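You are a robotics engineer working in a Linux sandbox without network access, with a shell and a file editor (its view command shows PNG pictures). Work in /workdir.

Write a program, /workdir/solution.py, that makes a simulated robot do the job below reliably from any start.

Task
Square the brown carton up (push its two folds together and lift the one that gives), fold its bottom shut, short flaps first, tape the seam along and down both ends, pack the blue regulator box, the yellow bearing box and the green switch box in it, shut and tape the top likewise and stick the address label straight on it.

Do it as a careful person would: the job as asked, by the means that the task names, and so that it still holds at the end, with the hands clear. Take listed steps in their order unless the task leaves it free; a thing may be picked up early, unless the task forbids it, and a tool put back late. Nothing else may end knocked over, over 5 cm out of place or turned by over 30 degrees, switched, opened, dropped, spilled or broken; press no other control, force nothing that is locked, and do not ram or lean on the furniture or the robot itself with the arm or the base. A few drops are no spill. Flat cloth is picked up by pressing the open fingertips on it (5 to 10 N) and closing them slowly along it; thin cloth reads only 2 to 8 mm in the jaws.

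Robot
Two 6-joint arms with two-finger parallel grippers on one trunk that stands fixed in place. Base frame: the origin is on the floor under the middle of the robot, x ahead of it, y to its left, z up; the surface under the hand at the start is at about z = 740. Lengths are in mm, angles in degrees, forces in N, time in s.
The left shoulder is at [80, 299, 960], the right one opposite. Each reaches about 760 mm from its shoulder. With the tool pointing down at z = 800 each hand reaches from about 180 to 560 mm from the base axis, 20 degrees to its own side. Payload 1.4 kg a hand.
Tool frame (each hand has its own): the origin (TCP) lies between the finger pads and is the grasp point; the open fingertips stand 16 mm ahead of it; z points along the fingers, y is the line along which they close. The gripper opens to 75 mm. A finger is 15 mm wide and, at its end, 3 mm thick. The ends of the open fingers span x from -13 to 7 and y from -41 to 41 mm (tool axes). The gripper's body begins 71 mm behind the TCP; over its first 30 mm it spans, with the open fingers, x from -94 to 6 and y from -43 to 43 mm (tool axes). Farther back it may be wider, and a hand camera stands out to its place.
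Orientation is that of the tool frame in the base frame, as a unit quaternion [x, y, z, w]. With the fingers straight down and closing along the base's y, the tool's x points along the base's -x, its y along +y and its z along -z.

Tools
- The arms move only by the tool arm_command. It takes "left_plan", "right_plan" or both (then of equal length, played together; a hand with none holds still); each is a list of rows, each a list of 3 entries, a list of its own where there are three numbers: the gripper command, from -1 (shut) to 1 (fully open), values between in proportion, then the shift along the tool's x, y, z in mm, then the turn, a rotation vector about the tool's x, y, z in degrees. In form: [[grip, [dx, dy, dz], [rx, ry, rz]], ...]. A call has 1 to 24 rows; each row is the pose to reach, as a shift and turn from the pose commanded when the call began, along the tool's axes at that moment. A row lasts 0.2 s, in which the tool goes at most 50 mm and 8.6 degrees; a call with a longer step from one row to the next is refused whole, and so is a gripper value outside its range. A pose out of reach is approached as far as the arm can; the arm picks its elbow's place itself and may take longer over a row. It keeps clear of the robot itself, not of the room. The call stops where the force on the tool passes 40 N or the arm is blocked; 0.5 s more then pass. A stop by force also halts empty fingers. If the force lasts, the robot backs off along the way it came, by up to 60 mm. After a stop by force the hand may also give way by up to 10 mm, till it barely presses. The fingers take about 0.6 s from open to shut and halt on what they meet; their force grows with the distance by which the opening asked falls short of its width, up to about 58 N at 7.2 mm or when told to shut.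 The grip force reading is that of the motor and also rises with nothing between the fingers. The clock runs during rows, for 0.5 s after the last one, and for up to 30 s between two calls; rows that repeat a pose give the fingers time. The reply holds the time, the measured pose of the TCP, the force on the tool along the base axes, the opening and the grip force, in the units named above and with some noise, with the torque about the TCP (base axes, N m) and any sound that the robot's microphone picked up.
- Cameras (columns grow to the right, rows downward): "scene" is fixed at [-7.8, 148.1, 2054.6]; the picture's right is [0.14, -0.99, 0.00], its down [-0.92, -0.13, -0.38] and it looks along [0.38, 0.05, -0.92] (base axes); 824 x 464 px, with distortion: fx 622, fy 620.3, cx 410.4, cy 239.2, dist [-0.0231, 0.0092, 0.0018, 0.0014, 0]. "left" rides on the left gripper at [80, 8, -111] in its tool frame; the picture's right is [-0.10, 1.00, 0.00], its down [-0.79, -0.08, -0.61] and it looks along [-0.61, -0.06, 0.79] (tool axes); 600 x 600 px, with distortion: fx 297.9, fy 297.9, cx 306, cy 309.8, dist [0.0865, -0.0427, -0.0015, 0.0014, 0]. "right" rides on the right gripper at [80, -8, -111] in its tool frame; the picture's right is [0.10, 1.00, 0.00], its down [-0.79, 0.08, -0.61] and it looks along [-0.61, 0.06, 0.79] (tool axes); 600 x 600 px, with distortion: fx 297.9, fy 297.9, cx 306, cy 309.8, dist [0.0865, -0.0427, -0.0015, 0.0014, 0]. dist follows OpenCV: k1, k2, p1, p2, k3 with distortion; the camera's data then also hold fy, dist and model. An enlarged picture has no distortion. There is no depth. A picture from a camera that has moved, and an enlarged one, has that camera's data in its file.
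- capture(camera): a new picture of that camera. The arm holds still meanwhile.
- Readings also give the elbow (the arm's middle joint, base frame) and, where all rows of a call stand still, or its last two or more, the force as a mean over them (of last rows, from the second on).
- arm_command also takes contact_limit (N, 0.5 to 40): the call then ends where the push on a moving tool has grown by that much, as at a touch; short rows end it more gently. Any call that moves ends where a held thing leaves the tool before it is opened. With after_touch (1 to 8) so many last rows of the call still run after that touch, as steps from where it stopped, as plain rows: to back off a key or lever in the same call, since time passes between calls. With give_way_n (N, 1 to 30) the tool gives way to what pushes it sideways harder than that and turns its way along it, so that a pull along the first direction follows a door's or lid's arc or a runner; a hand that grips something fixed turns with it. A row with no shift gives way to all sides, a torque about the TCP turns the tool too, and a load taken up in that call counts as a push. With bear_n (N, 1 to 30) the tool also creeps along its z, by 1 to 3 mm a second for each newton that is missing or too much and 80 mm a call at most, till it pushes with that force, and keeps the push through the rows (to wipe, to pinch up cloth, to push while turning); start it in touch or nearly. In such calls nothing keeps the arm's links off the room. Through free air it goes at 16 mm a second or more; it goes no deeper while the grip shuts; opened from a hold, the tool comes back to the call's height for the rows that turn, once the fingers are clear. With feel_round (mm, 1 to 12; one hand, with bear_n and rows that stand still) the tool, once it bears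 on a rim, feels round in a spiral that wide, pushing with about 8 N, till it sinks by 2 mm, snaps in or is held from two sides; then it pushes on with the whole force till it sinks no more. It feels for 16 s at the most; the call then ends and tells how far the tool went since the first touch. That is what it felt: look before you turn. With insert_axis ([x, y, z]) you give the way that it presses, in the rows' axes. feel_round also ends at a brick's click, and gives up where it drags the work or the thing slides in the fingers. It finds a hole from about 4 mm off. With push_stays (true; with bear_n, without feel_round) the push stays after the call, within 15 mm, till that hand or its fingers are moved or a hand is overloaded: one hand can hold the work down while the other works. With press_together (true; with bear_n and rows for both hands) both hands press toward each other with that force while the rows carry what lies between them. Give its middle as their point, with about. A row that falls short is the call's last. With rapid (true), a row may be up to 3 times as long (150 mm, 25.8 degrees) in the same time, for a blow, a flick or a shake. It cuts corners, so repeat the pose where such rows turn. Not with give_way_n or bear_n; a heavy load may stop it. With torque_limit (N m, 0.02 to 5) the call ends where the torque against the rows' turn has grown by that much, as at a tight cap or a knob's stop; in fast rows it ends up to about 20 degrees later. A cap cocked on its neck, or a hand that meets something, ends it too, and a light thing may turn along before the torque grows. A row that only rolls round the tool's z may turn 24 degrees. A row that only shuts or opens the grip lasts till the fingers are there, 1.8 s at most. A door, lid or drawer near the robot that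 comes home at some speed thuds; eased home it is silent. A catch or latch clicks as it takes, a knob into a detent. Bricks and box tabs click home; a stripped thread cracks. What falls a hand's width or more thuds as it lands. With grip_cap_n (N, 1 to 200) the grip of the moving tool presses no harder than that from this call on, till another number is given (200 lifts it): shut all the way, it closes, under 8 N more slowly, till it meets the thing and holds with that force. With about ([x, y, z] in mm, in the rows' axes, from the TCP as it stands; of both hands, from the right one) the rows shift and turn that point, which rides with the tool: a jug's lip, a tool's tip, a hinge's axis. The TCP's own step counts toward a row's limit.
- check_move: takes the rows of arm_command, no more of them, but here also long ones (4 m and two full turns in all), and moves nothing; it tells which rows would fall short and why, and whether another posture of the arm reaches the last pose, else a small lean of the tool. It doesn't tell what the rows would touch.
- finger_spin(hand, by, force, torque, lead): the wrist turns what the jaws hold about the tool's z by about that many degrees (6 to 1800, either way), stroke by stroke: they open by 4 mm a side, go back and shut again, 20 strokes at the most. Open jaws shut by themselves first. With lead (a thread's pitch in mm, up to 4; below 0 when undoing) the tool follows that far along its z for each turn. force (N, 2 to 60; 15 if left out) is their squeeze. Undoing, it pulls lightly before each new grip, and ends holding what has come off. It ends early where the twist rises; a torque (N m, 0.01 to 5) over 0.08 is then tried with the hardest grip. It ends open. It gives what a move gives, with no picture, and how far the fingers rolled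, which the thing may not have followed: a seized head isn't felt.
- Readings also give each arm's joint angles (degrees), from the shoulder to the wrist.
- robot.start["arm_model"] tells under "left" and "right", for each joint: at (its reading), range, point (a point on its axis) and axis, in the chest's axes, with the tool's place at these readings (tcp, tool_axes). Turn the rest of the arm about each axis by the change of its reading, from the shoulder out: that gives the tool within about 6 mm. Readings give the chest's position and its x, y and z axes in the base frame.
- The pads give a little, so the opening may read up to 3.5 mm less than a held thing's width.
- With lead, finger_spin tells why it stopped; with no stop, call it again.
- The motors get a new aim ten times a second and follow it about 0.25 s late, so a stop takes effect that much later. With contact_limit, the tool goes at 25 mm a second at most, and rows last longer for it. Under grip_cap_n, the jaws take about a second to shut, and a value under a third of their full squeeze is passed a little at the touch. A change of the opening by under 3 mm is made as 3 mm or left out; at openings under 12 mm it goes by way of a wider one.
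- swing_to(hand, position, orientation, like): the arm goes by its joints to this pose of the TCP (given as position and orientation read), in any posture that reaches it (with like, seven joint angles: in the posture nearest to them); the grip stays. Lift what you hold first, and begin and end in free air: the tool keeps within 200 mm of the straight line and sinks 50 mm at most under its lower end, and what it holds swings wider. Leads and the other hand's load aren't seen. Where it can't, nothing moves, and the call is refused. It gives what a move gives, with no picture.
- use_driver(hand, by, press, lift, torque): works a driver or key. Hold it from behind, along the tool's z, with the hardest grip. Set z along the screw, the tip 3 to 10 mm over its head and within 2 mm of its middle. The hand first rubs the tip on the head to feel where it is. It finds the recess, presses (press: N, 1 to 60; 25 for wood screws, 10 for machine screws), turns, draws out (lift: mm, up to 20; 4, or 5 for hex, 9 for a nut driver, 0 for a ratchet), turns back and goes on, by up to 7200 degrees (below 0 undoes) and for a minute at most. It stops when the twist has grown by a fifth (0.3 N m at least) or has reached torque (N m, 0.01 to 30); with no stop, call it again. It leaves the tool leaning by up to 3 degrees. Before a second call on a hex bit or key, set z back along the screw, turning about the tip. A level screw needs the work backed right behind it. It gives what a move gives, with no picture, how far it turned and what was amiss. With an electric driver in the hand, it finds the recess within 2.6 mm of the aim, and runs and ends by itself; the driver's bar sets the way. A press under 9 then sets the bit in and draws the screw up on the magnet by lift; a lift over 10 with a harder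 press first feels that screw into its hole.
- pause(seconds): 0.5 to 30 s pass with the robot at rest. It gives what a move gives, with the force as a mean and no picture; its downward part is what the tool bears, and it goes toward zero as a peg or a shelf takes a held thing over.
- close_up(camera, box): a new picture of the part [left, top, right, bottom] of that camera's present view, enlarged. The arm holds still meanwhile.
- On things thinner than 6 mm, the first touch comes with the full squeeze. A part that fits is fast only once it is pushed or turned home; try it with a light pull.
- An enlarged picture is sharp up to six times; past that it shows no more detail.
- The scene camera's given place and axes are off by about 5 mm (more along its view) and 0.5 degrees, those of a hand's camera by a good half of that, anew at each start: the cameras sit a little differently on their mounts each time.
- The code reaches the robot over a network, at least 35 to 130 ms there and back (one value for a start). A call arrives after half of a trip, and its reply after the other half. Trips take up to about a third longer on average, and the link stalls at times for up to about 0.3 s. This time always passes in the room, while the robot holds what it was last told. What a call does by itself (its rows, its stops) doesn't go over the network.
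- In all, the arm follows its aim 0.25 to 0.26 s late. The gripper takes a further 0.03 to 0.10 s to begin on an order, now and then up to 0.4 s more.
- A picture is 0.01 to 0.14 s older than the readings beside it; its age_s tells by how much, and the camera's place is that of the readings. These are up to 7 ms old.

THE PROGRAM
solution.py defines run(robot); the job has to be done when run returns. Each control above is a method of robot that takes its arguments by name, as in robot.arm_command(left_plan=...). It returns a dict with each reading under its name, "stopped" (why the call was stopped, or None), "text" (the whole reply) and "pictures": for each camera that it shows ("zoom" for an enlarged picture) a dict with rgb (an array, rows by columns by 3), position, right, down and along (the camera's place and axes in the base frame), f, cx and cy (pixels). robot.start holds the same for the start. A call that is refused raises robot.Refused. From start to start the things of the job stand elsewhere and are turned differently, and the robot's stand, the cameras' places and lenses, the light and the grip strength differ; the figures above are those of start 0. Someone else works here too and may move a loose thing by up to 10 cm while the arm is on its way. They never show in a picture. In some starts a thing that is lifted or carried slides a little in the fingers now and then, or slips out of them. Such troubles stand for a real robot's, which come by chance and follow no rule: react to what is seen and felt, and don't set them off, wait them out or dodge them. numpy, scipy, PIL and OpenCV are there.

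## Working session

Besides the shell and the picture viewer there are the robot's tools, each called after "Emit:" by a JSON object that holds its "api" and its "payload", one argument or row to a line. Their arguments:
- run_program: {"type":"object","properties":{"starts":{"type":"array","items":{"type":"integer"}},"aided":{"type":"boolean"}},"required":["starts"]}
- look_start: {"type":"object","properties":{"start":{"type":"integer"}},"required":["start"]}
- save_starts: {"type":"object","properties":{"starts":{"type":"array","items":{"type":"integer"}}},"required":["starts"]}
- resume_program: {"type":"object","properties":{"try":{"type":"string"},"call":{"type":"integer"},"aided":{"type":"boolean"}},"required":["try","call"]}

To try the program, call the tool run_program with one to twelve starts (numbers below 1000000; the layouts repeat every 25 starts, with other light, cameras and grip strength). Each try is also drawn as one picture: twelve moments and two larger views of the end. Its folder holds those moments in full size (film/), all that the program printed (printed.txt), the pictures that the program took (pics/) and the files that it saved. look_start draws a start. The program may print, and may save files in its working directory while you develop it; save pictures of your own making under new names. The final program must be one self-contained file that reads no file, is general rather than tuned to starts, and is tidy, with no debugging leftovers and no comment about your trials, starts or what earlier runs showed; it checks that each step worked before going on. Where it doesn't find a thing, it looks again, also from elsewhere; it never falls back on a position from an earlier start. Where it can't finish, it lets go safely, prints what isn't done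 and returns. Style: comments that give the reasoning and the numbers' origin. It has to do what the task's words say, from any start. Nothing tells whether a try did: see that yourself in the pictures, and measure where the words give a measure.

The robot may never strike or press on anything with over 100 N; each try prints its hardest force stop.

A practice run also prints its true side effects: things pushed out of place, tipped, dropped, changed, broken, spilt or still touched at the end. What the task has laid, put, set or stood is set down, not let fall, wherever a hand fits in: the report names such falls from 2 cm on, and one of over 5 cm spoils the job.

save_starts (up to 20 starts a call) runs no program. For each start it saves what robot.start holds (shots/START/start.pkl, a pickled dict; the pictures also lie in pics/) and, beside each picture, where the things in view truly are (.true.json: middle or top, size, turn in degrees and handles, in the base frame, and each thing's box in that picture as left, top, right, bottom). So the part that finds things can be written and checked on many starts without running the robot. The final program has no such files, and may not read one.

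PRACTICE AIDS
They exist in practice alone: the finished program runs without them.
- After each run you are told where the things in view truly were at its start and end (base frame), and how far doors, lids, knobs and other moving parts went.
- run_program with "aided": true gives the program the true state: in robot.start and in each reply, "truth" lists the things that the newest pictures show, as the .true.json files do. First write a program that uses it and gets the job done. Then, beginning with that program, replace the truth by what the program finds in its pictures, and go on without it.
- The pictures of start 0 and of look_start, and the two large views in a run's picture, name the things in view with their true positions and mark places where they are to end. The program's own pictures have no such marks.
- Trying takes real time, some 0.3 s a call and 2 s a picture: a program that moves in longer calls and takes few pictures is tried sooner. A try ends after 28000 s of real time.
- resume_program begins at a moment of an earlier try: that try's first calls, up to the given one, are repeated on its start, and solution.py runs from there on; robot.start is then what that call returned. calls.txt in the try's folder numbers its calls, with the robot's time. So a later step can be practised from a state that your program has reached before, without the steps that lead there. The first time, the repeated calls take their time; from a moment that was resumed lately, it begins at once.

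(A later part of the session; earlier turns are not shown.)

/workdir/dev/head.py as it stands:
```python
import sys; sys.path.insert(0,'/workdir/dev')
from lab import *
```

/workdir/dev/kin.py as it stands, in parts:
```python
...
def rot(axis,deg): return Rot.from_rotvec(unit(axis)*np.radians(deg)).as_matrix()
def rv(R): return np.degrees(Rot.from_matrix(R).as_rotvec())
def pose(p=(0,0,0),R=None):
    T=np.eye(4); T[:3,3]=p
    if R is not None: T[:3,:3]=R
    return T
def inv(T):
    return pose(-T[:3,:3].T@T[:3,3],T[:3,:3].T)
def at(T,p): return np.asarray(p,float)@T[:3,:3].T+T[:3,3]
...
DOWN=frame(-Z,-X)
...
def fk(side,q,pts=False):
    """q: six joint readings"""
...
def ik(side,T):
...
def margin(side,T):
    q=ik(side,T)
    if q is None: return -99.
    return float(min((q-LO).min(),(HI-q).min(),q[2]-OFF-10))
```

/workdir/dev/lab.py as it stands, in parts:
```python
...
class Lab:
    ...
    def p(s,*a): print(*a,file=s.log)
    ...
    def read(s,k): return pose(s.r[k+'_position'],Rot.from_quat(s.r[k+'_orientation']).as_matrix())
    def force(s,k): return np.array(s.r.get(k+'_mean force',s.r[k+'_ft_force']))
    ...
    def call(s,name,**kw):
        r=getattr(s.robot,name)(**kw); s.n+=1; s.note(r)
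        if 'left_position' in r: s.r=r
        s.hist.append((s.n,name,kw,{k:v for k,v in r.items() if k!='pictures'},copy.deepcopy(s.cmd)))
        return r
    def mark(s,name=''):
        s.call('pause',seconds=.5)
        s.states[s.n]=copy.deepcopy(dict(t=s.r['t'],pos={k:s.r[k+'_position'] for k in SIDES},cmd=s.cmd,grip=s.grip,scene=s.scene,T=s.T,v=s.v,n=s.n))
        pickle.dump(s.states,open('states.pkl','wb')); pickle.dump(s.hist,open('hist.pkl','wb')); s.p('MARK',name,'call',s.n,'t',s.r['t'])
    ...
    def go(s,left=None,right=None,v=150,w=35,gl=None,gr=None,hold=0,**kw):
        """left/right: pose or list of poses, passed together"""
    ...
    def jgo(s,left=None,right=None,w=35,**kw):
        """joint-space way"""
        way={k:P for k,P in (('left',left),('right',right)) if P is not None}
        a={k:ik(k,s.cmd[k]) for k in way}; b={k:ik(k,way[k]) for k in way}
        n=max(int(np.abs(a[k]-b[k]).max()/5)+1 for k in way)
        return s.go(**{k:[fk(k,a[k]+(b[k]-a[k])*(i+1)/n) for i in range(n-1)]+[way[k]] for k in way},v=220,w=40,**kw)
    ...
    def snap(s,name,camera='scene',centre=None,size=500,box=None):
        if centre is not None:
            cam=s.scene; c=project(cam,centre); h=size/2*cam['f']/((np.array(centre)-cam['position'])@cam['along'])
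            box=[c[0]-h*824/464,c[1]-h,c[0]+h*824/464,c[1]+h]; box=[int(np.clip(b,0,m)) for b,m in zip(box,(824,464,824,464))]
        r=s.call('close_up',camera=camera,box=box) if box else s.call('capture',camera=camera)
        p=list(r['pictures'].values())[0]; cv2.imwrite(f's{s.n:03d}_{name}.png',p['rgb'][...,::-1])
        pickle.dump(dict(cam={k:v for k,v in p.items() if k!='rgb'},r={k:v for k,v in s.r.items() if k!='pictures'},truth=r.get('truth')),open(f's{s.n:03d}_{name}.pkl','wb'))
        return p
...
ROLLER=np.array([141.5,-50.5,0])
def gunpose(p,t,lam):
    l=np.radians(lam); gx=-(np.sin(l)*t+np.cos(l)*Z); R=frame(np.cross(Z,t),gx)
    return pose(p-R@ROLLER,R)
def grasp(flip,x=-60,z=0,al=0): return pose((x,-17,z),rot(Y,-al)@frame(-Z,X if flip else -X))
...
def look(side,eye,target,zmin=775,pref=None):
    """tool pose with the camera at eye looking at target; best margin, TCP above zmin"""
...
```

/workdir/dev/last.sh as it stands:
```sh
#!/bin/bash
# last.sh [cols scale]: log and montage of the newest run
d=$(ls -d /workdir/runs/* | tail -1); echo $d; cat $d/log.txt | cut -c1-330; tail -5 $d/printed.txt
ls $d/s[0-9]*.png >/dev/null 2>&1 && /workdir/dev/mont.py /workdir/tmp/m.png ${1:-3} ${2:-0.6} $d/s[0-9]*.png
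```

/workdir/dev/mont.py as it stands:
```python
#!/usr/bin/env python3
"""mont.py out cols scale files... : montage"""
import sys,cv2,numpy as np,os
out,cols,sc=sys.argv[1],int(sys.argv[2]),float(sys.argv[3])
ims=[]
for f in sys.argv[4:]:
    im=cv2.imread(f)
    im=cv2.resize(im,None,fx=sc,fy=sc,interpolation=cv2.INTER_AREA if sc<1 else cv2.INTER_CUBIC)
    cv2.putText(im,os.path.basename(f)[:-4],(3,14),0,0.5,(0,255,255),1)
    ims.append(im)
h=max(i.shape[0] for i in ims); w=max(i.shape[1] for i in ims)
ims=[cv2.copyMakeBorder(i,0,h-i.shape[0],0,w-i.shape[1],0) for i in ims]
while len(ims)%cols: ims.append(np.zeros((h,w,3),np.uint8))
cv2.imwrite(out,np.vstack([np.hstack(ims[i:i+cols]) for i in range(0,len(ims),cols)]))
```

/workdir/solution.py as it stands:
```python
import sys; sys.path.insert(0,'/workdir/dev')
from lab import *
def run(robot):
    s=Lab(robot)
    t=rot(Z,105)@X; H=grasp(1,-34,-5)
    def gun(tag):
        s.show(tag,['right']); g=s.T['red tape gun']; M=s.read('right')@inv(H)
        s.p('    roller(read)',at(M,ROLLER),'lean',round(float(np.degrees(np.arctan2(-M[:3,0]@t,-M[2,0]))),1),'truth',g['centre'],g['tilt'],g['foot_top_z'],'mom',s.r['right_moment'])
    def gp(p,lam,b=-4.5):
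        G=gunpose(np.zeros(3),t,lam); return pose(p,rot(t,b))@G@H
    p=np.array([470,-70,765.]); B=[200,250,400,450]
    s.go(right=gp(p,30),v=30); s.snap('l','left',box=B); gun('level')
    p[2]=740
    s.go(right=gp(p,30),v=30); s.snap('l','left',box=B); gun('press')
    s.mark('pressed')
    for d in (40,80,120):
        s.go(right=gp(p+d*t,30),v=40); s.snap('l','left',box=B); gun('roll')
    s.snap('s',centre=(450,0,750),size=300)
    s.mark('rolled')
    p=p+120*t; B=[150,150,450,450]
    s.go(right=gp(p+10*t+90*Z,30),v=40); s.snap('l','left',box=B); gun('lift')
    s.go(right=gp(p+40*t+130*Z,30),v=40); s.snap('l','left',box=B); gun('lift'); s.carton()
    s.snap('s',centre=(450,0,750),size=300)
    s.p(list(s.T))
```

Emit:
{"api": "resume_program", "payload": {
  "try": "015_start0",
  "call": 32,
  "aided": true
}}

```text
start 0: the program ran to its end; ended at 64 s after 18 calls; force stops 0; side effects: tape gun is still touched; picture: runs/016_start0/film.png
truly, at the start (base frame, mm): blue regulator box middle [582.0, 418.0, 760.0], turned 102.0 degrees; brown carton inside top [410.0, 175.0, 828.0], turned -90.0 degrees; yellow bearing box middle [358.0, 490.0, 755.0], turned -133.0 degrees; green switch box middle [677.0, 339.0, 757.0], turned 87.0 degrees; address label middle [690.0, -60.0, 815.0], turned -90.0 degrees; brown carton back bottom flap middle [361.0, 5.0, 752.0], turned to 0.0 degrees (shut 90.0, open 0.0); brown carton back wall middle [455.0, 5.0, 752.0], turned to 178.0 degrees (shut 90.0, open 0.0); brown carton left bottom flap middle [365.0, 210.0, 749.0], turned to 0.0 degrees (shut 90.0, open 0.0); brown carton front bottom flap middle [361.0, 175.0, 742.0], turned to 0.0 degrees (shut 90.0, open 0.0); brown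 carton left wall middle [455.0, 210.0, 749.0], turned to 2.0 degrees (shut 90.0, open 0.0); brown carton back top flap middle [549.0, 5.0, 752.0], turned to 0.0 degrees (shut 90.0, open 0.0); red tape gun middle [499.0, -246.0, 769.0], turned 10.0 degrees; brown carton left top flap middle [545.0, 210.0, 749.0], turned to 0.0 degrees (shut 90.0, open 0.0); brown carton front top flap middle [549.0, 175.0, 742.0], turned to 0.0 degrees (shut 90.0, open 0.0)
truly, at the end (base frame, mm): brown carton middle [455.0, 175.0, 742.0], turned -90.0 degrees; blue regulator box middle [582.0, 418.0, 760.0], turned 102.0 degrees; yellow bearing box middle [358.0, 490.0, 755.0], turned -133.0 degrees; green switch box middle [677.0, 339.0, 757.0], turned 87.0 degrees; address label middle [690.0, -60.0, 815.0], turned -90.0 degrees; red tape gun middle [421.0, 98.0, 953.0], turned -80.0 degrees; brown carton left wall middle [455.0, 210.0, 749.0], turned to 2.0 degrees (shut 90.0, open 0.0); brown carton left top flap middle [545.0, 210.0, 749.0], turned to 0.0 degrees (shut 90.0, open 0.0); brown carton front top flap middle [549.0, 175.0, 742.0], turned to -0.0 degrees (shut 90.0, open 0.0); brown carton left bottom flap middle [365.0, 210.0, 749.0], turned to 0.0 degrees (shut 90.0, open 0.0); brown carton front bottom flap middle [361.0, 175.0, 742.0], turned to 0.0 degrees (shut 90.0, open 0.0); brown carton back wall middle [455.0, 5.0, 752.0], turned to 178.0 degrees (shut 90.0, open 0.0); brown carton back top flap middle [549.0, 5.0, 752.0], turned to 0.0 degrees (shut 90.0, open 0.0); brown carton back bottom flap middle [361.0, 5.0, 752.0], turned to 0.0 degrees (shut 90.0, open 0.0); leaflet middle [834.0, 250.0, 873.0], turned -90.0 degrees; label feeder middle [716.0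, -60.0, 777.0], turned -90.0 degrees
truly, parts that move: brown carton back bottom flap turns from 90 (shut) to 0 (open) degrees: 0 at the start, 0 to 0 on the way, 0 at the end; brown carton back wall turns from 90 (shut) to 0 (open) degrees: 178 at the start, 178 to 178 on the way, 178 at the end; brown carton left bottom flap turns from 90 (shut) to 0 (open) degrees: 0 at the start, 0 to 0 on the way, 0 at the end; brown carton front bottom flap turns from 90 (shut) to 0 (open) degrees: 0 at the start, 0 to 0 on the way, 0 at the end; brown carton left wall turns from 90 (shut) to 0 (open) degrees: 2 at the start, 2 to 2 on the way, 2 at the end; brown carton back top flap turns from 90 (shut) to 0 (open) degrees: 0 at the start, 0 to 0 on the way, 0 at the end; brown carton left top flap turns from 90 (shut) to 0 (open) degrees: 0 at the start, 0 to 0 on the way, 0 at the end; brown carton front top flap turns from 90 (shut) to 0 (open) degrees: 0 at the start, 0 to 0 on the way, -0 at the end
```

```bash
cd /workdir && dev/last.sh 4 0.6
```

```text
/workdir/runs/016_start0
resumed from /workdir/runs/015_start0/states.pkl 32
34 level: r p[447.7 -17.7 938.5] e[ 0.9 -2.3  4.9] r[-0.2  0.  -0.4] F[0.9 0.9 3. ] o22.0
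    roller(read) [470.4 -73.  770. ] lean 30.3 truth [461.0, -54.0, 909.0] 91 [744.0, 1074.0] mom [-0.09, 0.03, -0.01]
   margin right -2 [446.8 -15.4 908.6] [ 50.2  38.9 135.9 -90.4 125.1 -33.2]
   !! 35 right hand out of reach, approached as far as the arm can: row 5 (row 5: joint 4 at its end (1 is at the shoulder); short by 7.0 mm and 1.0 degrees)
36 press: r p[449.5 -16.8 937.9] e[ 2.7 -1.4  4.3] r[ 1.2 -2.7 -0.5] F[-1.4 -3.4  5.9] o22.0
    roller(read) [480.2 -68.2 769.5] lean 29.8 truth [464.0, -52.0, 909.0] 94 [743.0, 1075.0] mom [-0.32, 0.2, -0.04]
MARK pressed call 37 t 51.8
39 roll: r p[445.8  21.9 936.4] e[ 9.3 -1.3 27.8] r[ 1.5 -5.3 -1.2] F[-0.4 -4.4 12.1] o22.0
    roller(read) [483.4 -28.9 769.2] lean 30.4 truth [463.0, -14.0, 910.0] 97 [744.0, 1077.0] mom [-0.78, -0.03, 0.05]
41 roll: r p[433.4  62.  938.5] e[ 7.3  0.1 29.9] r[ 3.1 -5.6 -0.5] F[-0.8 -3.9  9.2] o22.0
    roller(read) [472.7  16.2 770.3] lean 29.0 truth [452.0, 27.0, 912.0] 98 [745.0, 1079.0] mom [-0.63, -0.24, -0.01]
43 roll: r p[424.  100.8 940.1] e[ 8.2  0.3 31.5] r[ 3.4 -5.1 -0.5] F[-0.9 -4.8  8.8] o22.0
    roller(read) [461.7  55.9 771.3] lean 28.5 truth [443.0, 66.0, 914.0] 97 [747.0, 1081.0] mom [-0.56, -0.24, 0.03]
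MARK rolled call 45 t 58.5
47 lift: r p[414.  106.6 943.9] e[  0.8  -3.6 -54.7] r[-4.6  3.6  0.3] F[ 0.3  0.6 -6.6] o22.0
    roller(read) [426.9  38.7 779.1] lean 33.5 truth [427.0, 69.0, 915.0] 86 [751.0, 1079.0] mom [0.23, -0.03, 0.05]
49 lift: r p[406.5 135.6 981.6] e[  1.1  -3.5 -57. ] r[-4.5  3.6  0.2] F[-1.5 -4.3 -5.5] o22.0
    roller(read) [419.5  68.  816.6] lean 33.4 truth [421.0, 98.0, 953.0] 86 [789.0, 1117.0] mom [0.22, 0.02, 0.09]
     carton  [410.0, 175.0, 828.0] -90.0 bbf=0 fbf=0 lbf=0 rbf=-0? btf=0 ftf=-0 ltf=0 rtf=-0? bw=178 lw=2 rw=2?
['blue regulator box', 'inside', 'yellow bearing box', 'green switch box', 'address label', 'back bottom flap', 'back wall', 'left bottom flap', 'front bottom flap', 'left wall', 'back top flap', 'red tape gun', 'left top flap', 'front top flap', 'label feeder', 'orange work shirt', 'right wall', 'right bottom flap', 'right top 
```

View /workdir/tmp/m.png

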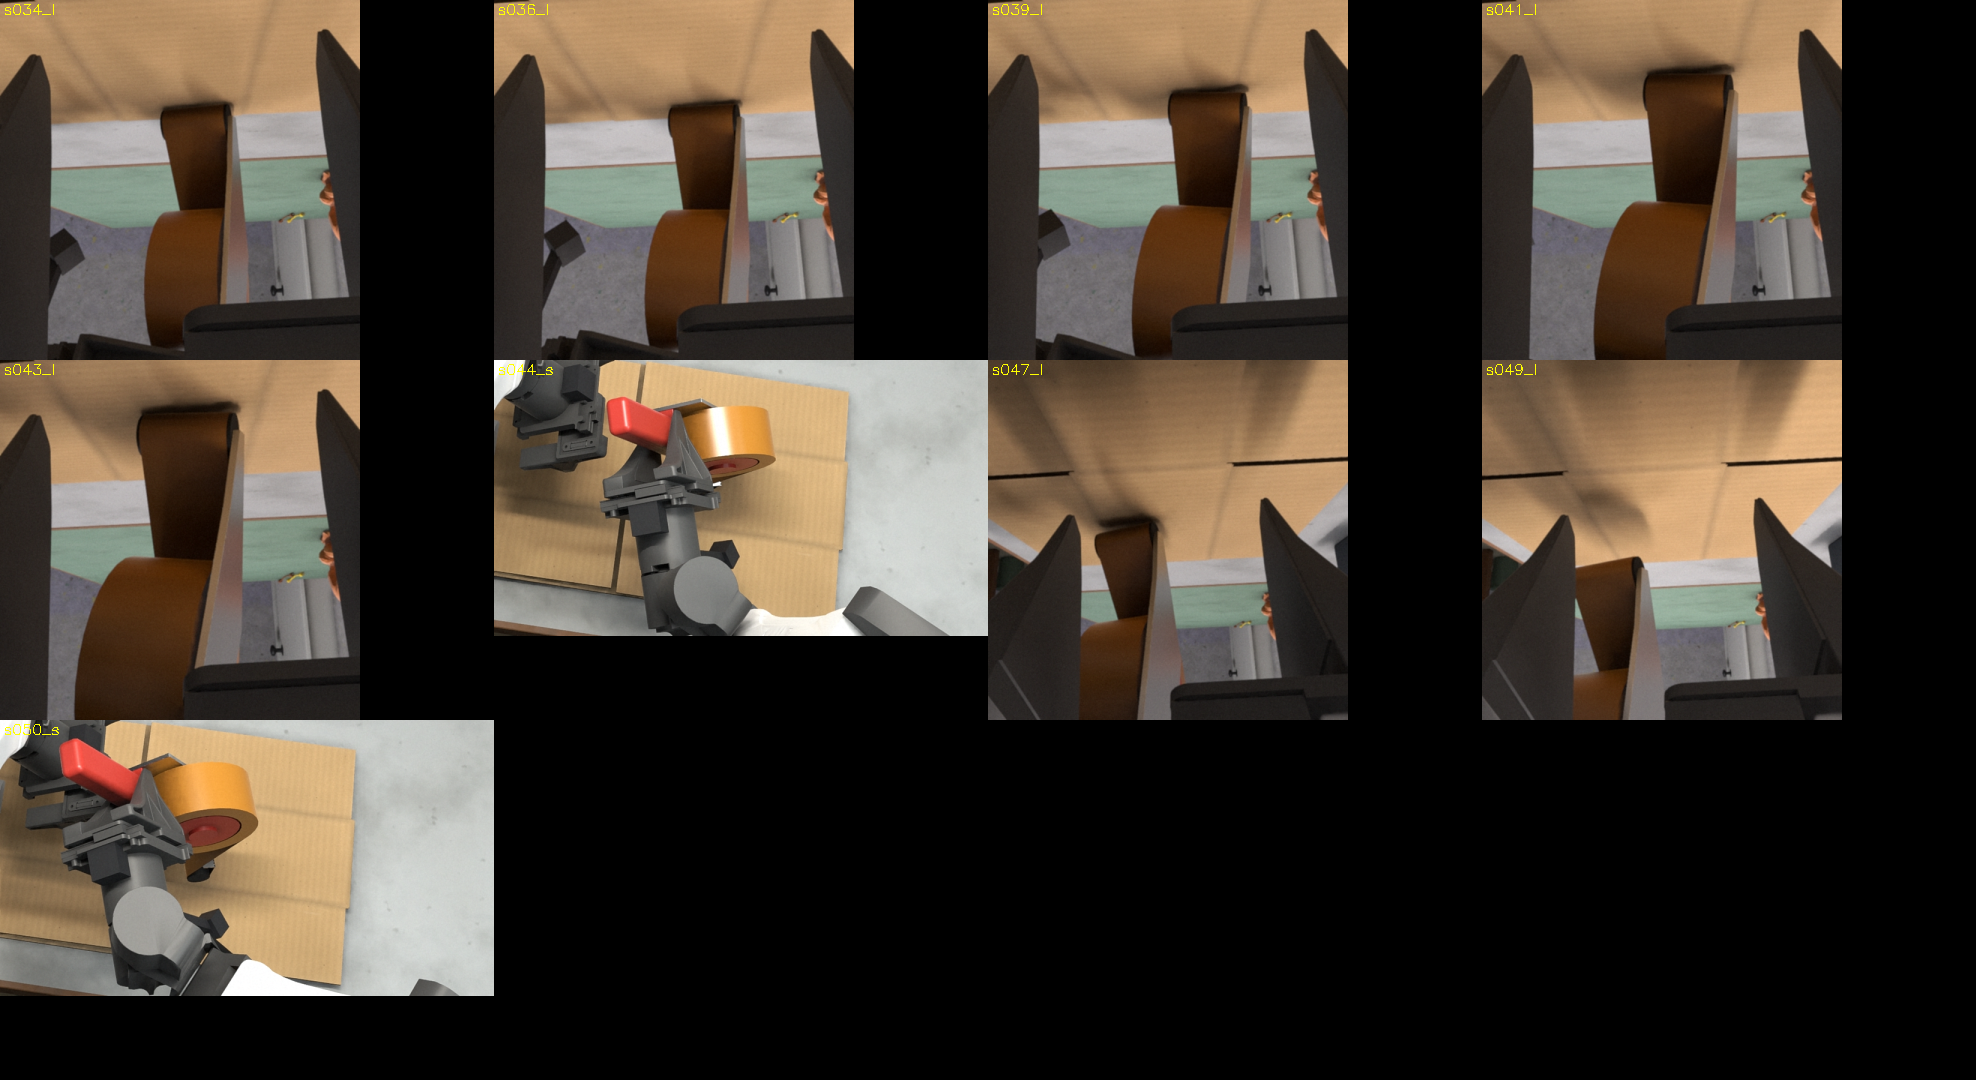

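```bash
cd /workdir && cat dev/head.py - > solution.py <<'E'
def run(robot):
    s=Lab(robot)
    G=pose((499,-246,769),rot(Z,10)); c=at(G,(125,-35,0))
    for eye,box in (((-70,10,170),[180,180,420,420]),((-10,120,110),[180,180,420,420]),((-70,-120,120),[180,180,420,420])):
        e=c+np.array(eye,float); T=look('right',e,c,zmin=815); s.p(T[:3,3],margin('right',T))
        s.jgo(right=T); s.snap('g','right',box=box)
    s.snap('sheet',box=[320,15,530,175])
E
```

```text
(no output)
```

Emit:
{"api": "run_program", "payload": {
  "starts": [0]
}}

```text
start 0: the program crashed; ended at 0 s after 0 calls; force stops 0; side effects: none; picture: runs/017_start0/film.png
truly, at the start (base frame, mm): blue regulator box middle [582.0, 418.0, 760.0], turned 102.0 degrees; brown carton inside top [410.0, 175.0, 828.0], turned -90.0 degrees; yellow bearing box middle [358.0, 490.0, 755.0], turned -133.0 degrees; green switch box middle [677.0, 339.0, 757.0], turned 87.0 degrees; address label middle [690.0, -60.0, 815.0], turned -90.0 degrees; brown carton back bottom flap middle [361.0, 5.0, 752.0], turned to 0.0 degrees (shut 90.0, open 0.0); brown carton back wall middle [455.0, 5.0, 752.0], turned to 178.0 degrees (shut 90.0, open 0.0); brown carton left bottom flap middle [365.0, 210.0, 749.0], turned to 0.0 degrees (shut 90.0, open 0.0); brown carton front bottom flap middle [361.0, 175.0, 742.0], turned to 0.0 degrees (shut 90.0, open 0.0); brown carton left wall middle [455.0, 210.0, 749.0], turned to 2.0 degrees (shut 90.0, open 0.0); brown carton back top flap middle [549.0, 5.0, 752.0], turned to 0.0 degrees (shut 90.0, open 0.0); red tape gun middle [499.0, -246.0, 769.0], turned 10.0 degrees; brown carton left top flap middle [545.0, 210.0, 749.0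], turned to 0.0 degrees (shut 90.0, open 0.0); brown carton front top flap middle [549.0, 175.0, 742.0], turned to 0.0 degrees (shut 90.0, open 0.0)
truly, at the end (base frame, mm): blue regulator box middle [582.0, 418.0, 760.0], turned 102.0 degrees; brown carton inside top [410.0, 175.0, 828.0], turned -90.0 degrees; yellow bearing box middle [358.0, 490.0, 755.0], turned -133.0 degrees; green switch box middle [677.0, 339.0, 757.0], turned 87.0 degrees; address label middle [690.0, -60.0, 815.0], turned -90.0 degrees; brown carton back bottom flap middle [361.0, 5.0, 752.0], turned to 0.0 degrees (shut 90.0, open 0.0); brown carton back wall middle [455.0, 5.0, 752.0], turned to 178.0 degrees (shut 90.0, open 0.0); brown carton left bottom flap middle [365.0, 210.0, 749.0], turned to 0.0 degrees (shut 90.0, open 0.0); brown carton front bottom flap middle [361.0, 175.0, 742.0], turned to 0.0 degrees (shut 90.0, open 0.0); brown carton left wall middle [455.0, 210.0, 749.0], turned to 2.0 degrees (shut 90.0, open 0.0); brown carton back top flap middle [549.0, 5.0, 752.0], turned to 0.0 degrees (shut 90.0, open 0.0); red tape gun middle [499.0, -246.0, 769.0], turned 10.0 degrees; brown carton left top flap middle [545.0, 210.0, 749.0], turned to 0.0 degrees (shut 90.0, open 0.0); brown carton front top flap middle [549.0, 175.0, 742.0], turned to 0.0 degrees (shut 90.0, open 0.0)
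truly, parts that move: brown carton back bottom flap turns from 90 (shut) to 0 (open) degrees: 0 at the start, 0 to 0 on the way, 0 at the end; brown carton back wall turns from 90 (shut) to 0 (open) degrees: 178 at the start, 178 to 178 on the way, 178 at the end; brown carton left bottom flap turns from 90 (shut) to 0 (open) degrees: 0 at the start, 0 to 0 on the way, 0 at the end; brown carton front bottom flap turns from 90 (shut) to 0 (open) degrees: 0 at the start, 0 to 0 on the way, 0 at the end; brown carton left wall turns from 90 (shut) to 0 (open) degrees: 2 at the start, 2 to 2 on the way, 2 at the end; brown carton back top flap turns from 90 (shut) to 0 (open) degrees: 0 at the start, 0 to 0 on the way, 0 at the end; brown carton left top flap turns from 90 (shut) to 0 (open) degrees: 0 at the start, 0 to 0 on the way, 0 at the end; brown carton front top flap turns from 90 (shut) to 0 (open) degrees: 0 at the start, 0 to 0 on the way, 0 at the end
Traceback (most recent call last):
  File "solution.py", line 7, in run
    e=c+np.array(eye,float); T=look('right',e,c,zmin=815); s.p(T[:3,3],margin('right',T))
                               ~~~~^^^^^^^^^^^^^^^^^^^^^^
  File "/workdir/dev/lab.py", line 131, in look
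    return best[1]
           ~~~~^^^
TypeError: 'NoneType' object is not subscriptable
```

```bash
cd /workdir && dev/last.sh 2 1.2
```

```text
/workdir/runs/017_start0
                               ~~~~^^^^^^^^^^^^^^^^^^^^^^
  File "/workdir/dev/lab.py", line 131, in look
    return best[1]
           ~~~~^^^
TypeError: 'NoneType' object is not subscriptable
```

View /workdir/tmp/m.png

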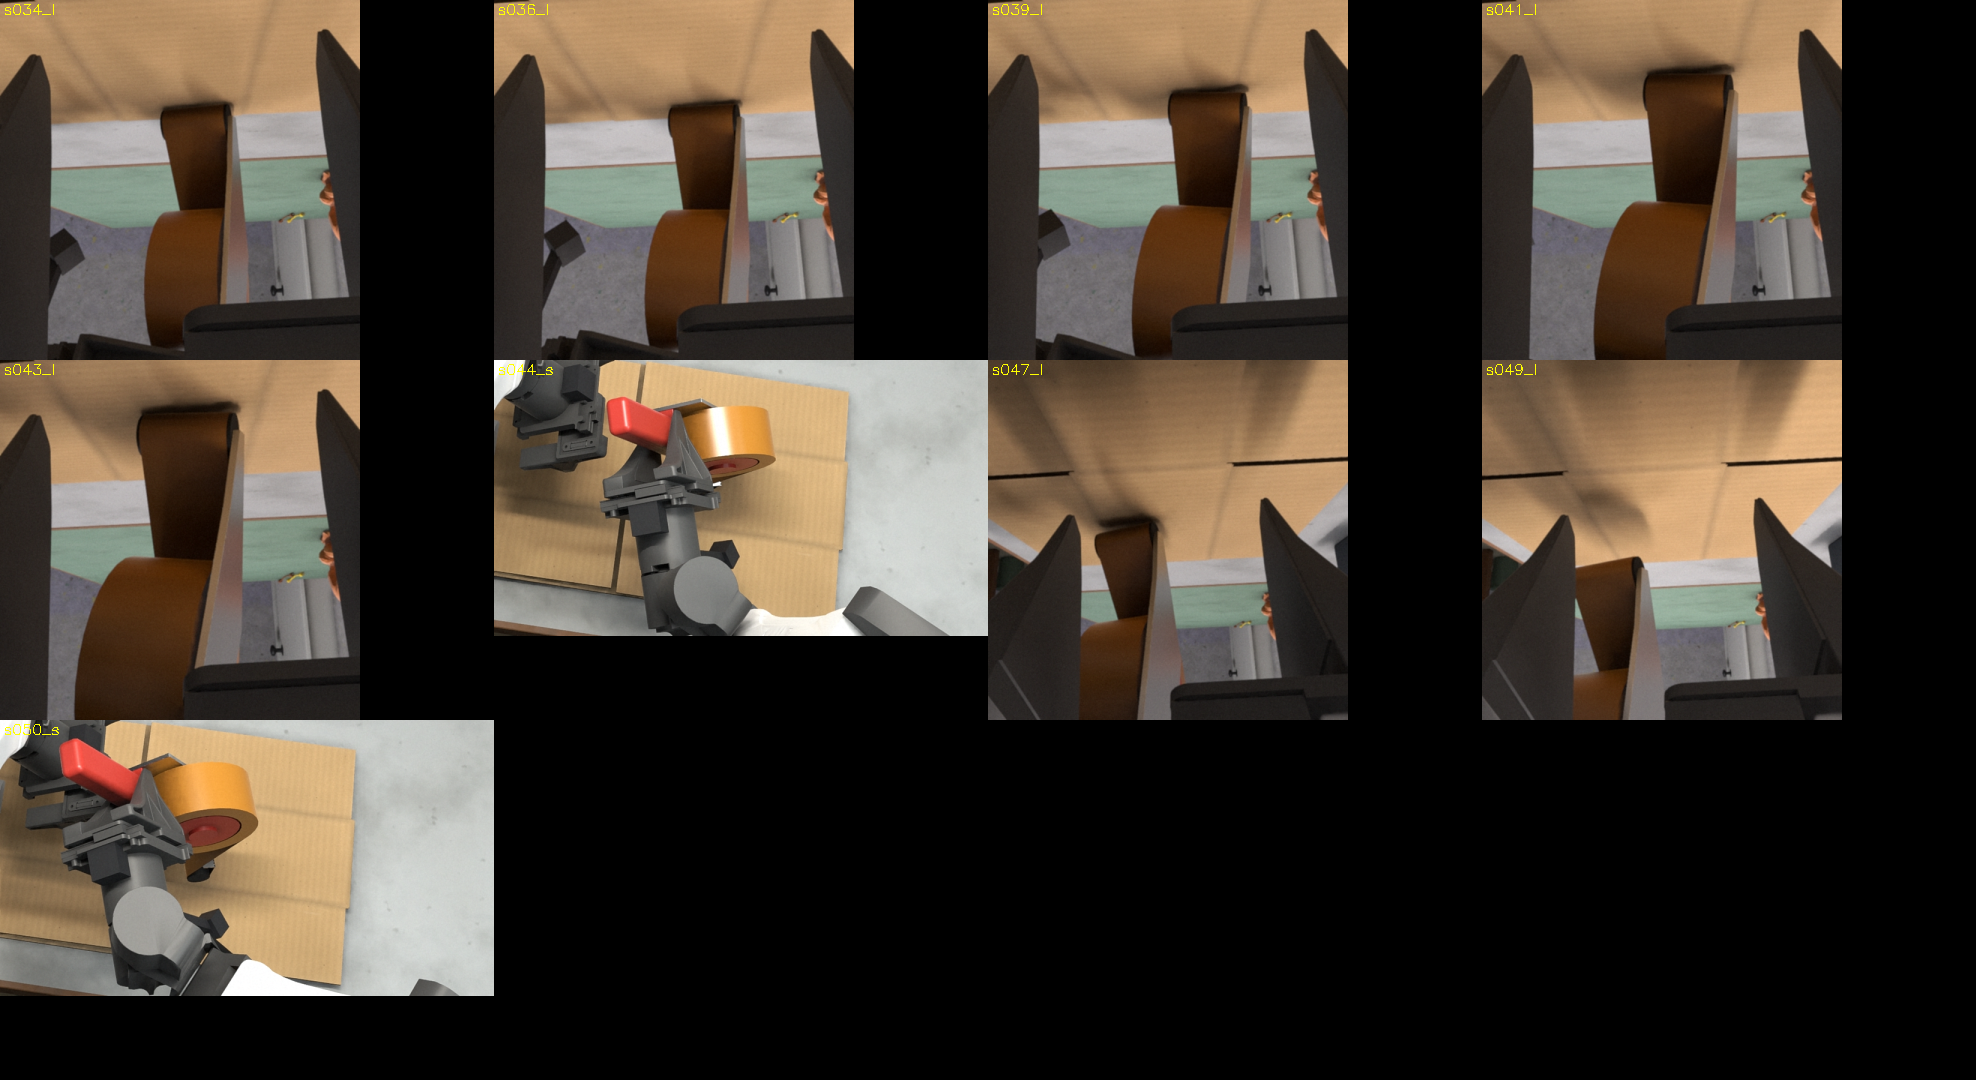

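```bash
cd /workdir && sed -i 's#^d=\$(ls#rm -f /workdir/tmp/m.png; d=$(ls#' dev/last.sh; for d in 002_start1 004_start0 005_start0 006_start0 007_start0; do echo $d: $(ls runs/$d | grep png | tr '\n' ' ') / $(ls runs/$d/pics | grep png | tr '\n' ' '); done; ls tmp
```

```text
002_start1: / 000_left.png 000_right.png 000_scene.png
004_start0: film.png / 000_left.png 000_right.png 000_scene.png 001_zoom.png 002_zoom.png 003_zoom.png 004_zoom.png 005_zoom.png 006_zoom.png 007_zoom.png
005_start0: film.png / 000_left.png 000_right.png 000_scene.png 003_right.png 007_right.png 008_zoom.png 010_zoom.png
006_start0: film.png s003_above.png s004_r.png s005_l.png s008_r.png s009_l.png s016_push.png s017_r.png s018_l.png / 000_left.png 000_right.png 000_scene.png 003_zoom.png 004_right.png 005_left.png 009_right.png 010_left.png 018_zoom.png 019_right.png 021_left.png
007_start0: film.png s022_r.png s023_l.png s028_a.png s033_a.png / 027_right.png 028_left.png 033_zoom.png 039_zoom.png
cal.pkl
m.png
ov0.png
ov1.png
ov2.png
```

```bash
cd /workdir && dev/mont.py tmp/m.png 2 1.2 runs/005_start0/pics/003_right.png runs/005_start0/pics/007_right.png runs/005_start0/pics/008_zoom.png runs/005_start0/pics/010_zoom.png
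```

```text
(no output)
```

View /workdir/tmp/m.png

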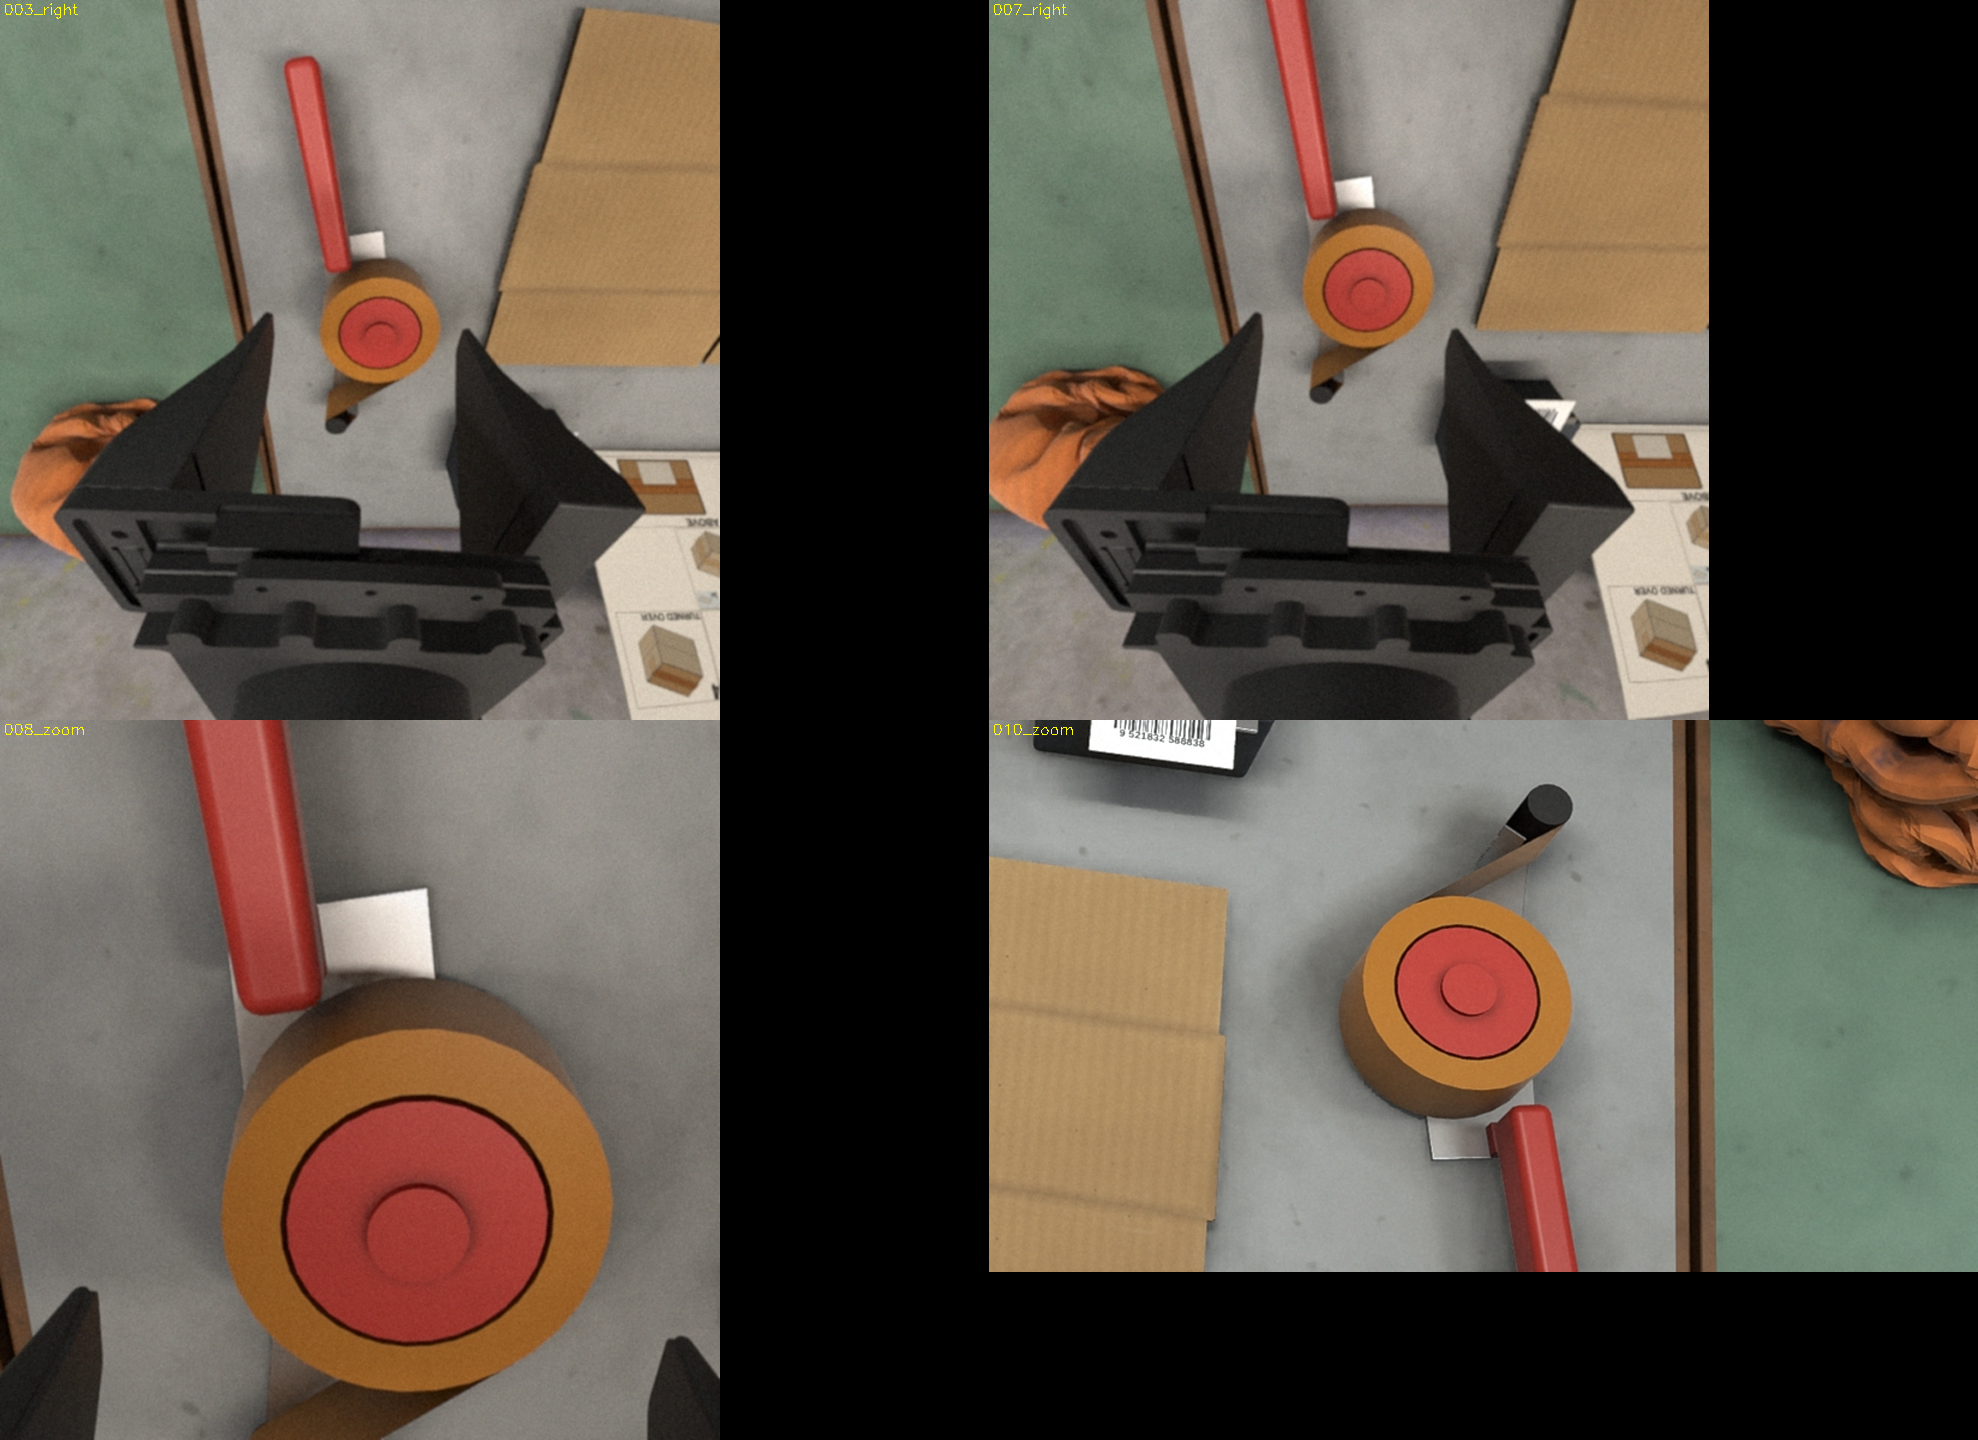

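```bash
cd /workdir && cat >> dev/kin.py <<'E'
def jac(side,q):
    """6x6, per radian; rows: TCP velocity (m), angular velocity"""
    T=fk(side,q); J=np.zeros((6,6))
    for i in range(6):
        d=np.zeros(6); d[i]=.01; U=fk(side,q+d)
        J[:3,i]=(U[:3,3]-T[:3,3])/1000/np.radians(.01); J[3:,i]=rv(U[:3,:3]@T[:3,:3].T)/.01
    return J
E
cat > dev/t_stiff.py <<'E'
from lab import *
import sys
for run in sys.argv[2:]:
  H=pickle.load(open(f'/workdir/runs/{run}/hist.pkl','rb')); k=sys.argv[1]
  for a,b in zip(H,H[1:]):
    n,name,kw,r,_=a
    if name not in('arm_command','pause') or (name=='arm_command' and k+'_plan' not in kw): continue
    q=np.delete(r[k+'_joint angles'],2); qc=ik(k,b[4][k])
    if qc is None: continue
    qm=ik(k,pose(r[k+'_position'],Rot.from_quat(r[k+'_orientation']).as_matrix()))
    tau=jac(k,q).T@np.r_[r.get(k+'_mean force',r[k+'_ft_force']),r[k+'_moment']]
    print(run[:3],n,name[:3],'dq',np.round(qm-qc,2).tolist(),'tau',np.round(tau,2).tolist(),'Kdq',np.round(np.radians(qm-qc)*[80,80,80,10,10,10],2).tolist())
E
cd dev; python t_stiff.py right 014_start0 015_start0
```

```text
014 1 arm dq [0.11, -0.41, 0.52, -0.11, 0.23, 0.35] tau [0.03, 0.04, 0.99, 0.96, -0.04, 0.1] Kdq [0.15, -0.57, 0.72, -0.02, 0.04, 0.06]
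014 2 arm dq [0.04, -1.08, 0.01, 0.39, 0.11, 0.4] tau [-0.14, -1.02, 0.1, 0.61, -0.01, 0.01] Kdq [0.06, -1.51, 0.01, 0.07, 0.02, 0.07]
014 3 arm dq [-0.01, -1.58, 0.1, 1.03, -0.12, 0.14] tau [0.18, -1.02, 0.58, 1.02, -0.2, 0.05] Kdq [-0.01, -2.21, 0.14, 0.18, -0.02, 0.02]
014 5 arm dq [0.09, -1.68, 0.23, 0.64, 0.11, -0.11] tau [0.22, -1.3, -0.12, 0.57, 0.04, 0.0] Kdq [0.12, -2.34, 0.32, 0.11, 0.02, -0.02]
014 6 arm dq [0.07, 2.17, 1.27, -0.12, 0.36, -0.02] tau [0.09, 1.84, -0.36, -1.26, 0.04, -0.06] Kdq [0.09, 3.02, 1.77, -0.02, 0.06, -0.0]
014 8 arm dq [0.17, 1.81, 0.52, 0.24, -0.43, -0.0] tau [-0.16, 1.19, -1.16, -1.54, -0.06, 0.32] Kdq [0.24, 2.53, 0.73, 0.04, -0.08, -0.0]
014 9 arm dq [0.03, -0.88, -0.08, 0.7, 0.03, -0.05] tau [0.24, -0.22, 1.02, 0.86, 0.03, -0.13] Kdq [0.05, -1.22, -0.11, 0.12, 0.0, -0.01]
014 10 arm dq [0.1, -0.83, -0.17, 0.33, 0.02, 0.02] tau [0.12, -0.51, -0.16, 0.14, -0.09, -0.03] Kdq [0.14, -1.16, -0.24, 0.06, 0.0, 0.0]
014 11 arm dq [0.31, 0.46, 0.7, -0.43, 0.07, -0.01] tau [0.36, 0.73, 0.93, 0.33, -0.06, -0.1] Kdq [0.43, 0.64, 0.97, -0.07, 0.01, -0.0]
014 13 arm dq [-0.43, 0.38, -0.14, 0.07, 0.13, 0.07] tau [0.03, -0.35, -1.41, -0.96, 0.05, -0.03] Kdq [-0.61, 0.53, -0.19, 0.01, 0.02, 0.01]
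014 14 arm dq [-0.29, 0.52, -0.02, 0.15, 0.16, 0.2] tau [0.11, 0.31, -0.09, -0.29, -0.11, 0.04] Kdq [-0.4, 0.72, -0.03, 0.03, 0.03, 0.03]
014 15 pau dq [-0.29, 0.52, -0.02, 0.15, 0.16, 0.2] tau [-0.06, 0.11, -0.28, -0.31, 0.03, -0.03] Kdq [-0.4, 0.72, -0.03, 0.03, 0.03, 0.03]
014 16 arm dq [-0.3, -0.86, 0.07, 0.22, 0.08, 0.11] tau [-0.03, -0.96, -0.7, -0.08, 0.16, -0.03] Kdq [-0.41, -1.2, 0.1, 0.04, 0.01, 0.02]
014 17 arm dq [-0.41, -0.79, 0.21, 0.18, 0.08, 0.23] tau [-0.44, -0.49, 0.21, 0.42, 0.27, 0.08] Kdq [-0.57, -1.11, 0.3, 0.03, 0.01, 0.04]
014 19 arm dq [-0.25, -0.87, 0.25, -0.35, 0.32, -0.09] tau [0.01, -0.61, -0.51, -0.21, 0.06, 0.01] Kdq [-0.35, -1.21, 0.34, -0.06, 0.06, -0.02]
014 20 arm dq [-0.13, 1.78, 1.05, -0.14, -1.68, -0.33] tau [0.0, 2.15, 1.54, -0.03, -0.4, -0.06] Kdq [-0.18, 2.49, 1.46, -0.03, -0.29, -0.06]
014 22 arm dq [-0.38, 1.95, 0.51, 4.48, -1.26, 1.41] tau [0.52, 2.08, 0.25, 0.12, -0.73, 0.24] Kdq [-0.53, 2.73, 0.71, 0.78, -0.22, 0.25]
014 23 arm dq [-0.22, 0.97, 0.87, 4.03, -0.72, 1.35] tau [-0.05, -0.48, -0.55, -0.25, -0.06, 0.06] Kdq [-0.31, 1.35, 1.22, 0.7, -0.13, 0.24]
015 28 arm dq [-0.16, 0.32, 0.64, 3.9, -0.5, 1.23] tau [-0.25, -0.3, 0.15, -0.04, 0.15, 0.04] Kdq [-0.23, 0.44, 0.89, 0.68, -0.09, 0.21]
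015 30 arm dq [-0.12, -0.63, 0.13, 1.2, -0.03, 0.12] tau [0.03, -1.51, -0.53, -0.48, 0.15, -0.17] Kdq [-0.16, -0.88, 0.18, 0.21, -0.01, 0.02]
015 32 pau dq [-0.18, -0.56, 0.14, 1.02, -0.03, -0.02] tau [-0.1, -0.99, -0.47, -0.32, 0.06, -0.13] Kdq [-0.25, -0.79, 0.19, 0.18, -0.0, -0.0]
015 33 arm dq [-0.31, -0.82, 0.87, 0.43, 0.39, -0.29] tau [-0.99, -0.26, 1.01, 0.03, 0.72, -0.14] Kdq [-0.43, -1.15, 1.22, 0.08, 0.07, -0.05]
015 35 arm dq [-0.35, -0.73, 0.66, 0.38, 0.31, -0.41] tau [-0.9, -0.29, 0.58, -0.01, 0.53, -0.19] Kdq [-0.49, -1.03, 0.92, 0.07, 0.05, -0.07]
015 37 arm dq [-0.41, -0.63, 0.57, 0.06, 0.36, -0.48] tau [-0.95, -0.72, 0.31, -0.11, 0.58, -0.22] Kdq [-0.58, -0.88, 0.8, 0.01, 0.06, -0.08]
```

```bash
cd /workdir && cat >> dev/kin.py <<'E'
STIFF=np.array([80,80,80,10,10,10.])
def loaded(side,T,*loads):
    """command that brings the tool to T under the outer loads (point, force)"""
    q=ik(side,T)
    if q is None: return T
    w=np.zeros(6)
    for p,f in loads: w+=np.r_[f,np.cross((np.asarray(p)-T[:3,3])/1000,f)]
    return fk(side,q-np.degrees(jac(side,q).T@w/STIFF))
E
cat dev/head.py - > solution.py <<'E'
def run(robot):
    s=Lab(robot)
    H=grasp(1,-34,-5)
    def gun(tag,t):
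        g=s.T['red tape gun']; M=s.read('right')@inv(H)
        s.p(s.n,tag,'roller',at(M,ROLLER),'lean',round(float(np.degrees(np.arctan2(-M[:3,0]@t,-M[2,0]))),1),'roll',round(float(np.degrees(np.arccos(M[2,2]))),1),'truth',g['centre'],g['tilt'],g['foot_top_z'],'F',s.force('right'))
    def gp(p,t,lam,f,b=-3.5):
        G=pose(p,rot(t,b))@gunpose(np.zeros(3),t,lam)
        return loaded('right',G@H,(at(G,(20,0,0)),-4.7*Z),(p,f*Z))
    s.go(left=pose((300,400,1000),DOWN))
    for name,p,psi,lam,f in (('A',(520,-60,770),120,-20,12),('B',(470,-60,770),105,70,12),('C',(485,210,768),180,30,12)):
        p=np.array(p,float); t=rot(Z,psi)@X
        s.jgo(right=gp(p+60*Z,t,lam,0)); s.go(right=[gp(p,t,lam,0),gp(p,t,lam,f)],v=40,hold=3); s.snap(name,centre=p,size=300); gun('press',t)
        s.go(right=gp(p+60*t,t,lam,f),v=30); s.call('capture',camera='right'); gun('rolled',t)
        s.mark(name)
        s.go(right=[gp(p+60*t,t,lam,0),gp(p+90*t+50*Z,t,lam,0)],v=40); s.snap(name,centre=p,size=300); gun('lifted',t)
E
```

```text
(no output)
```

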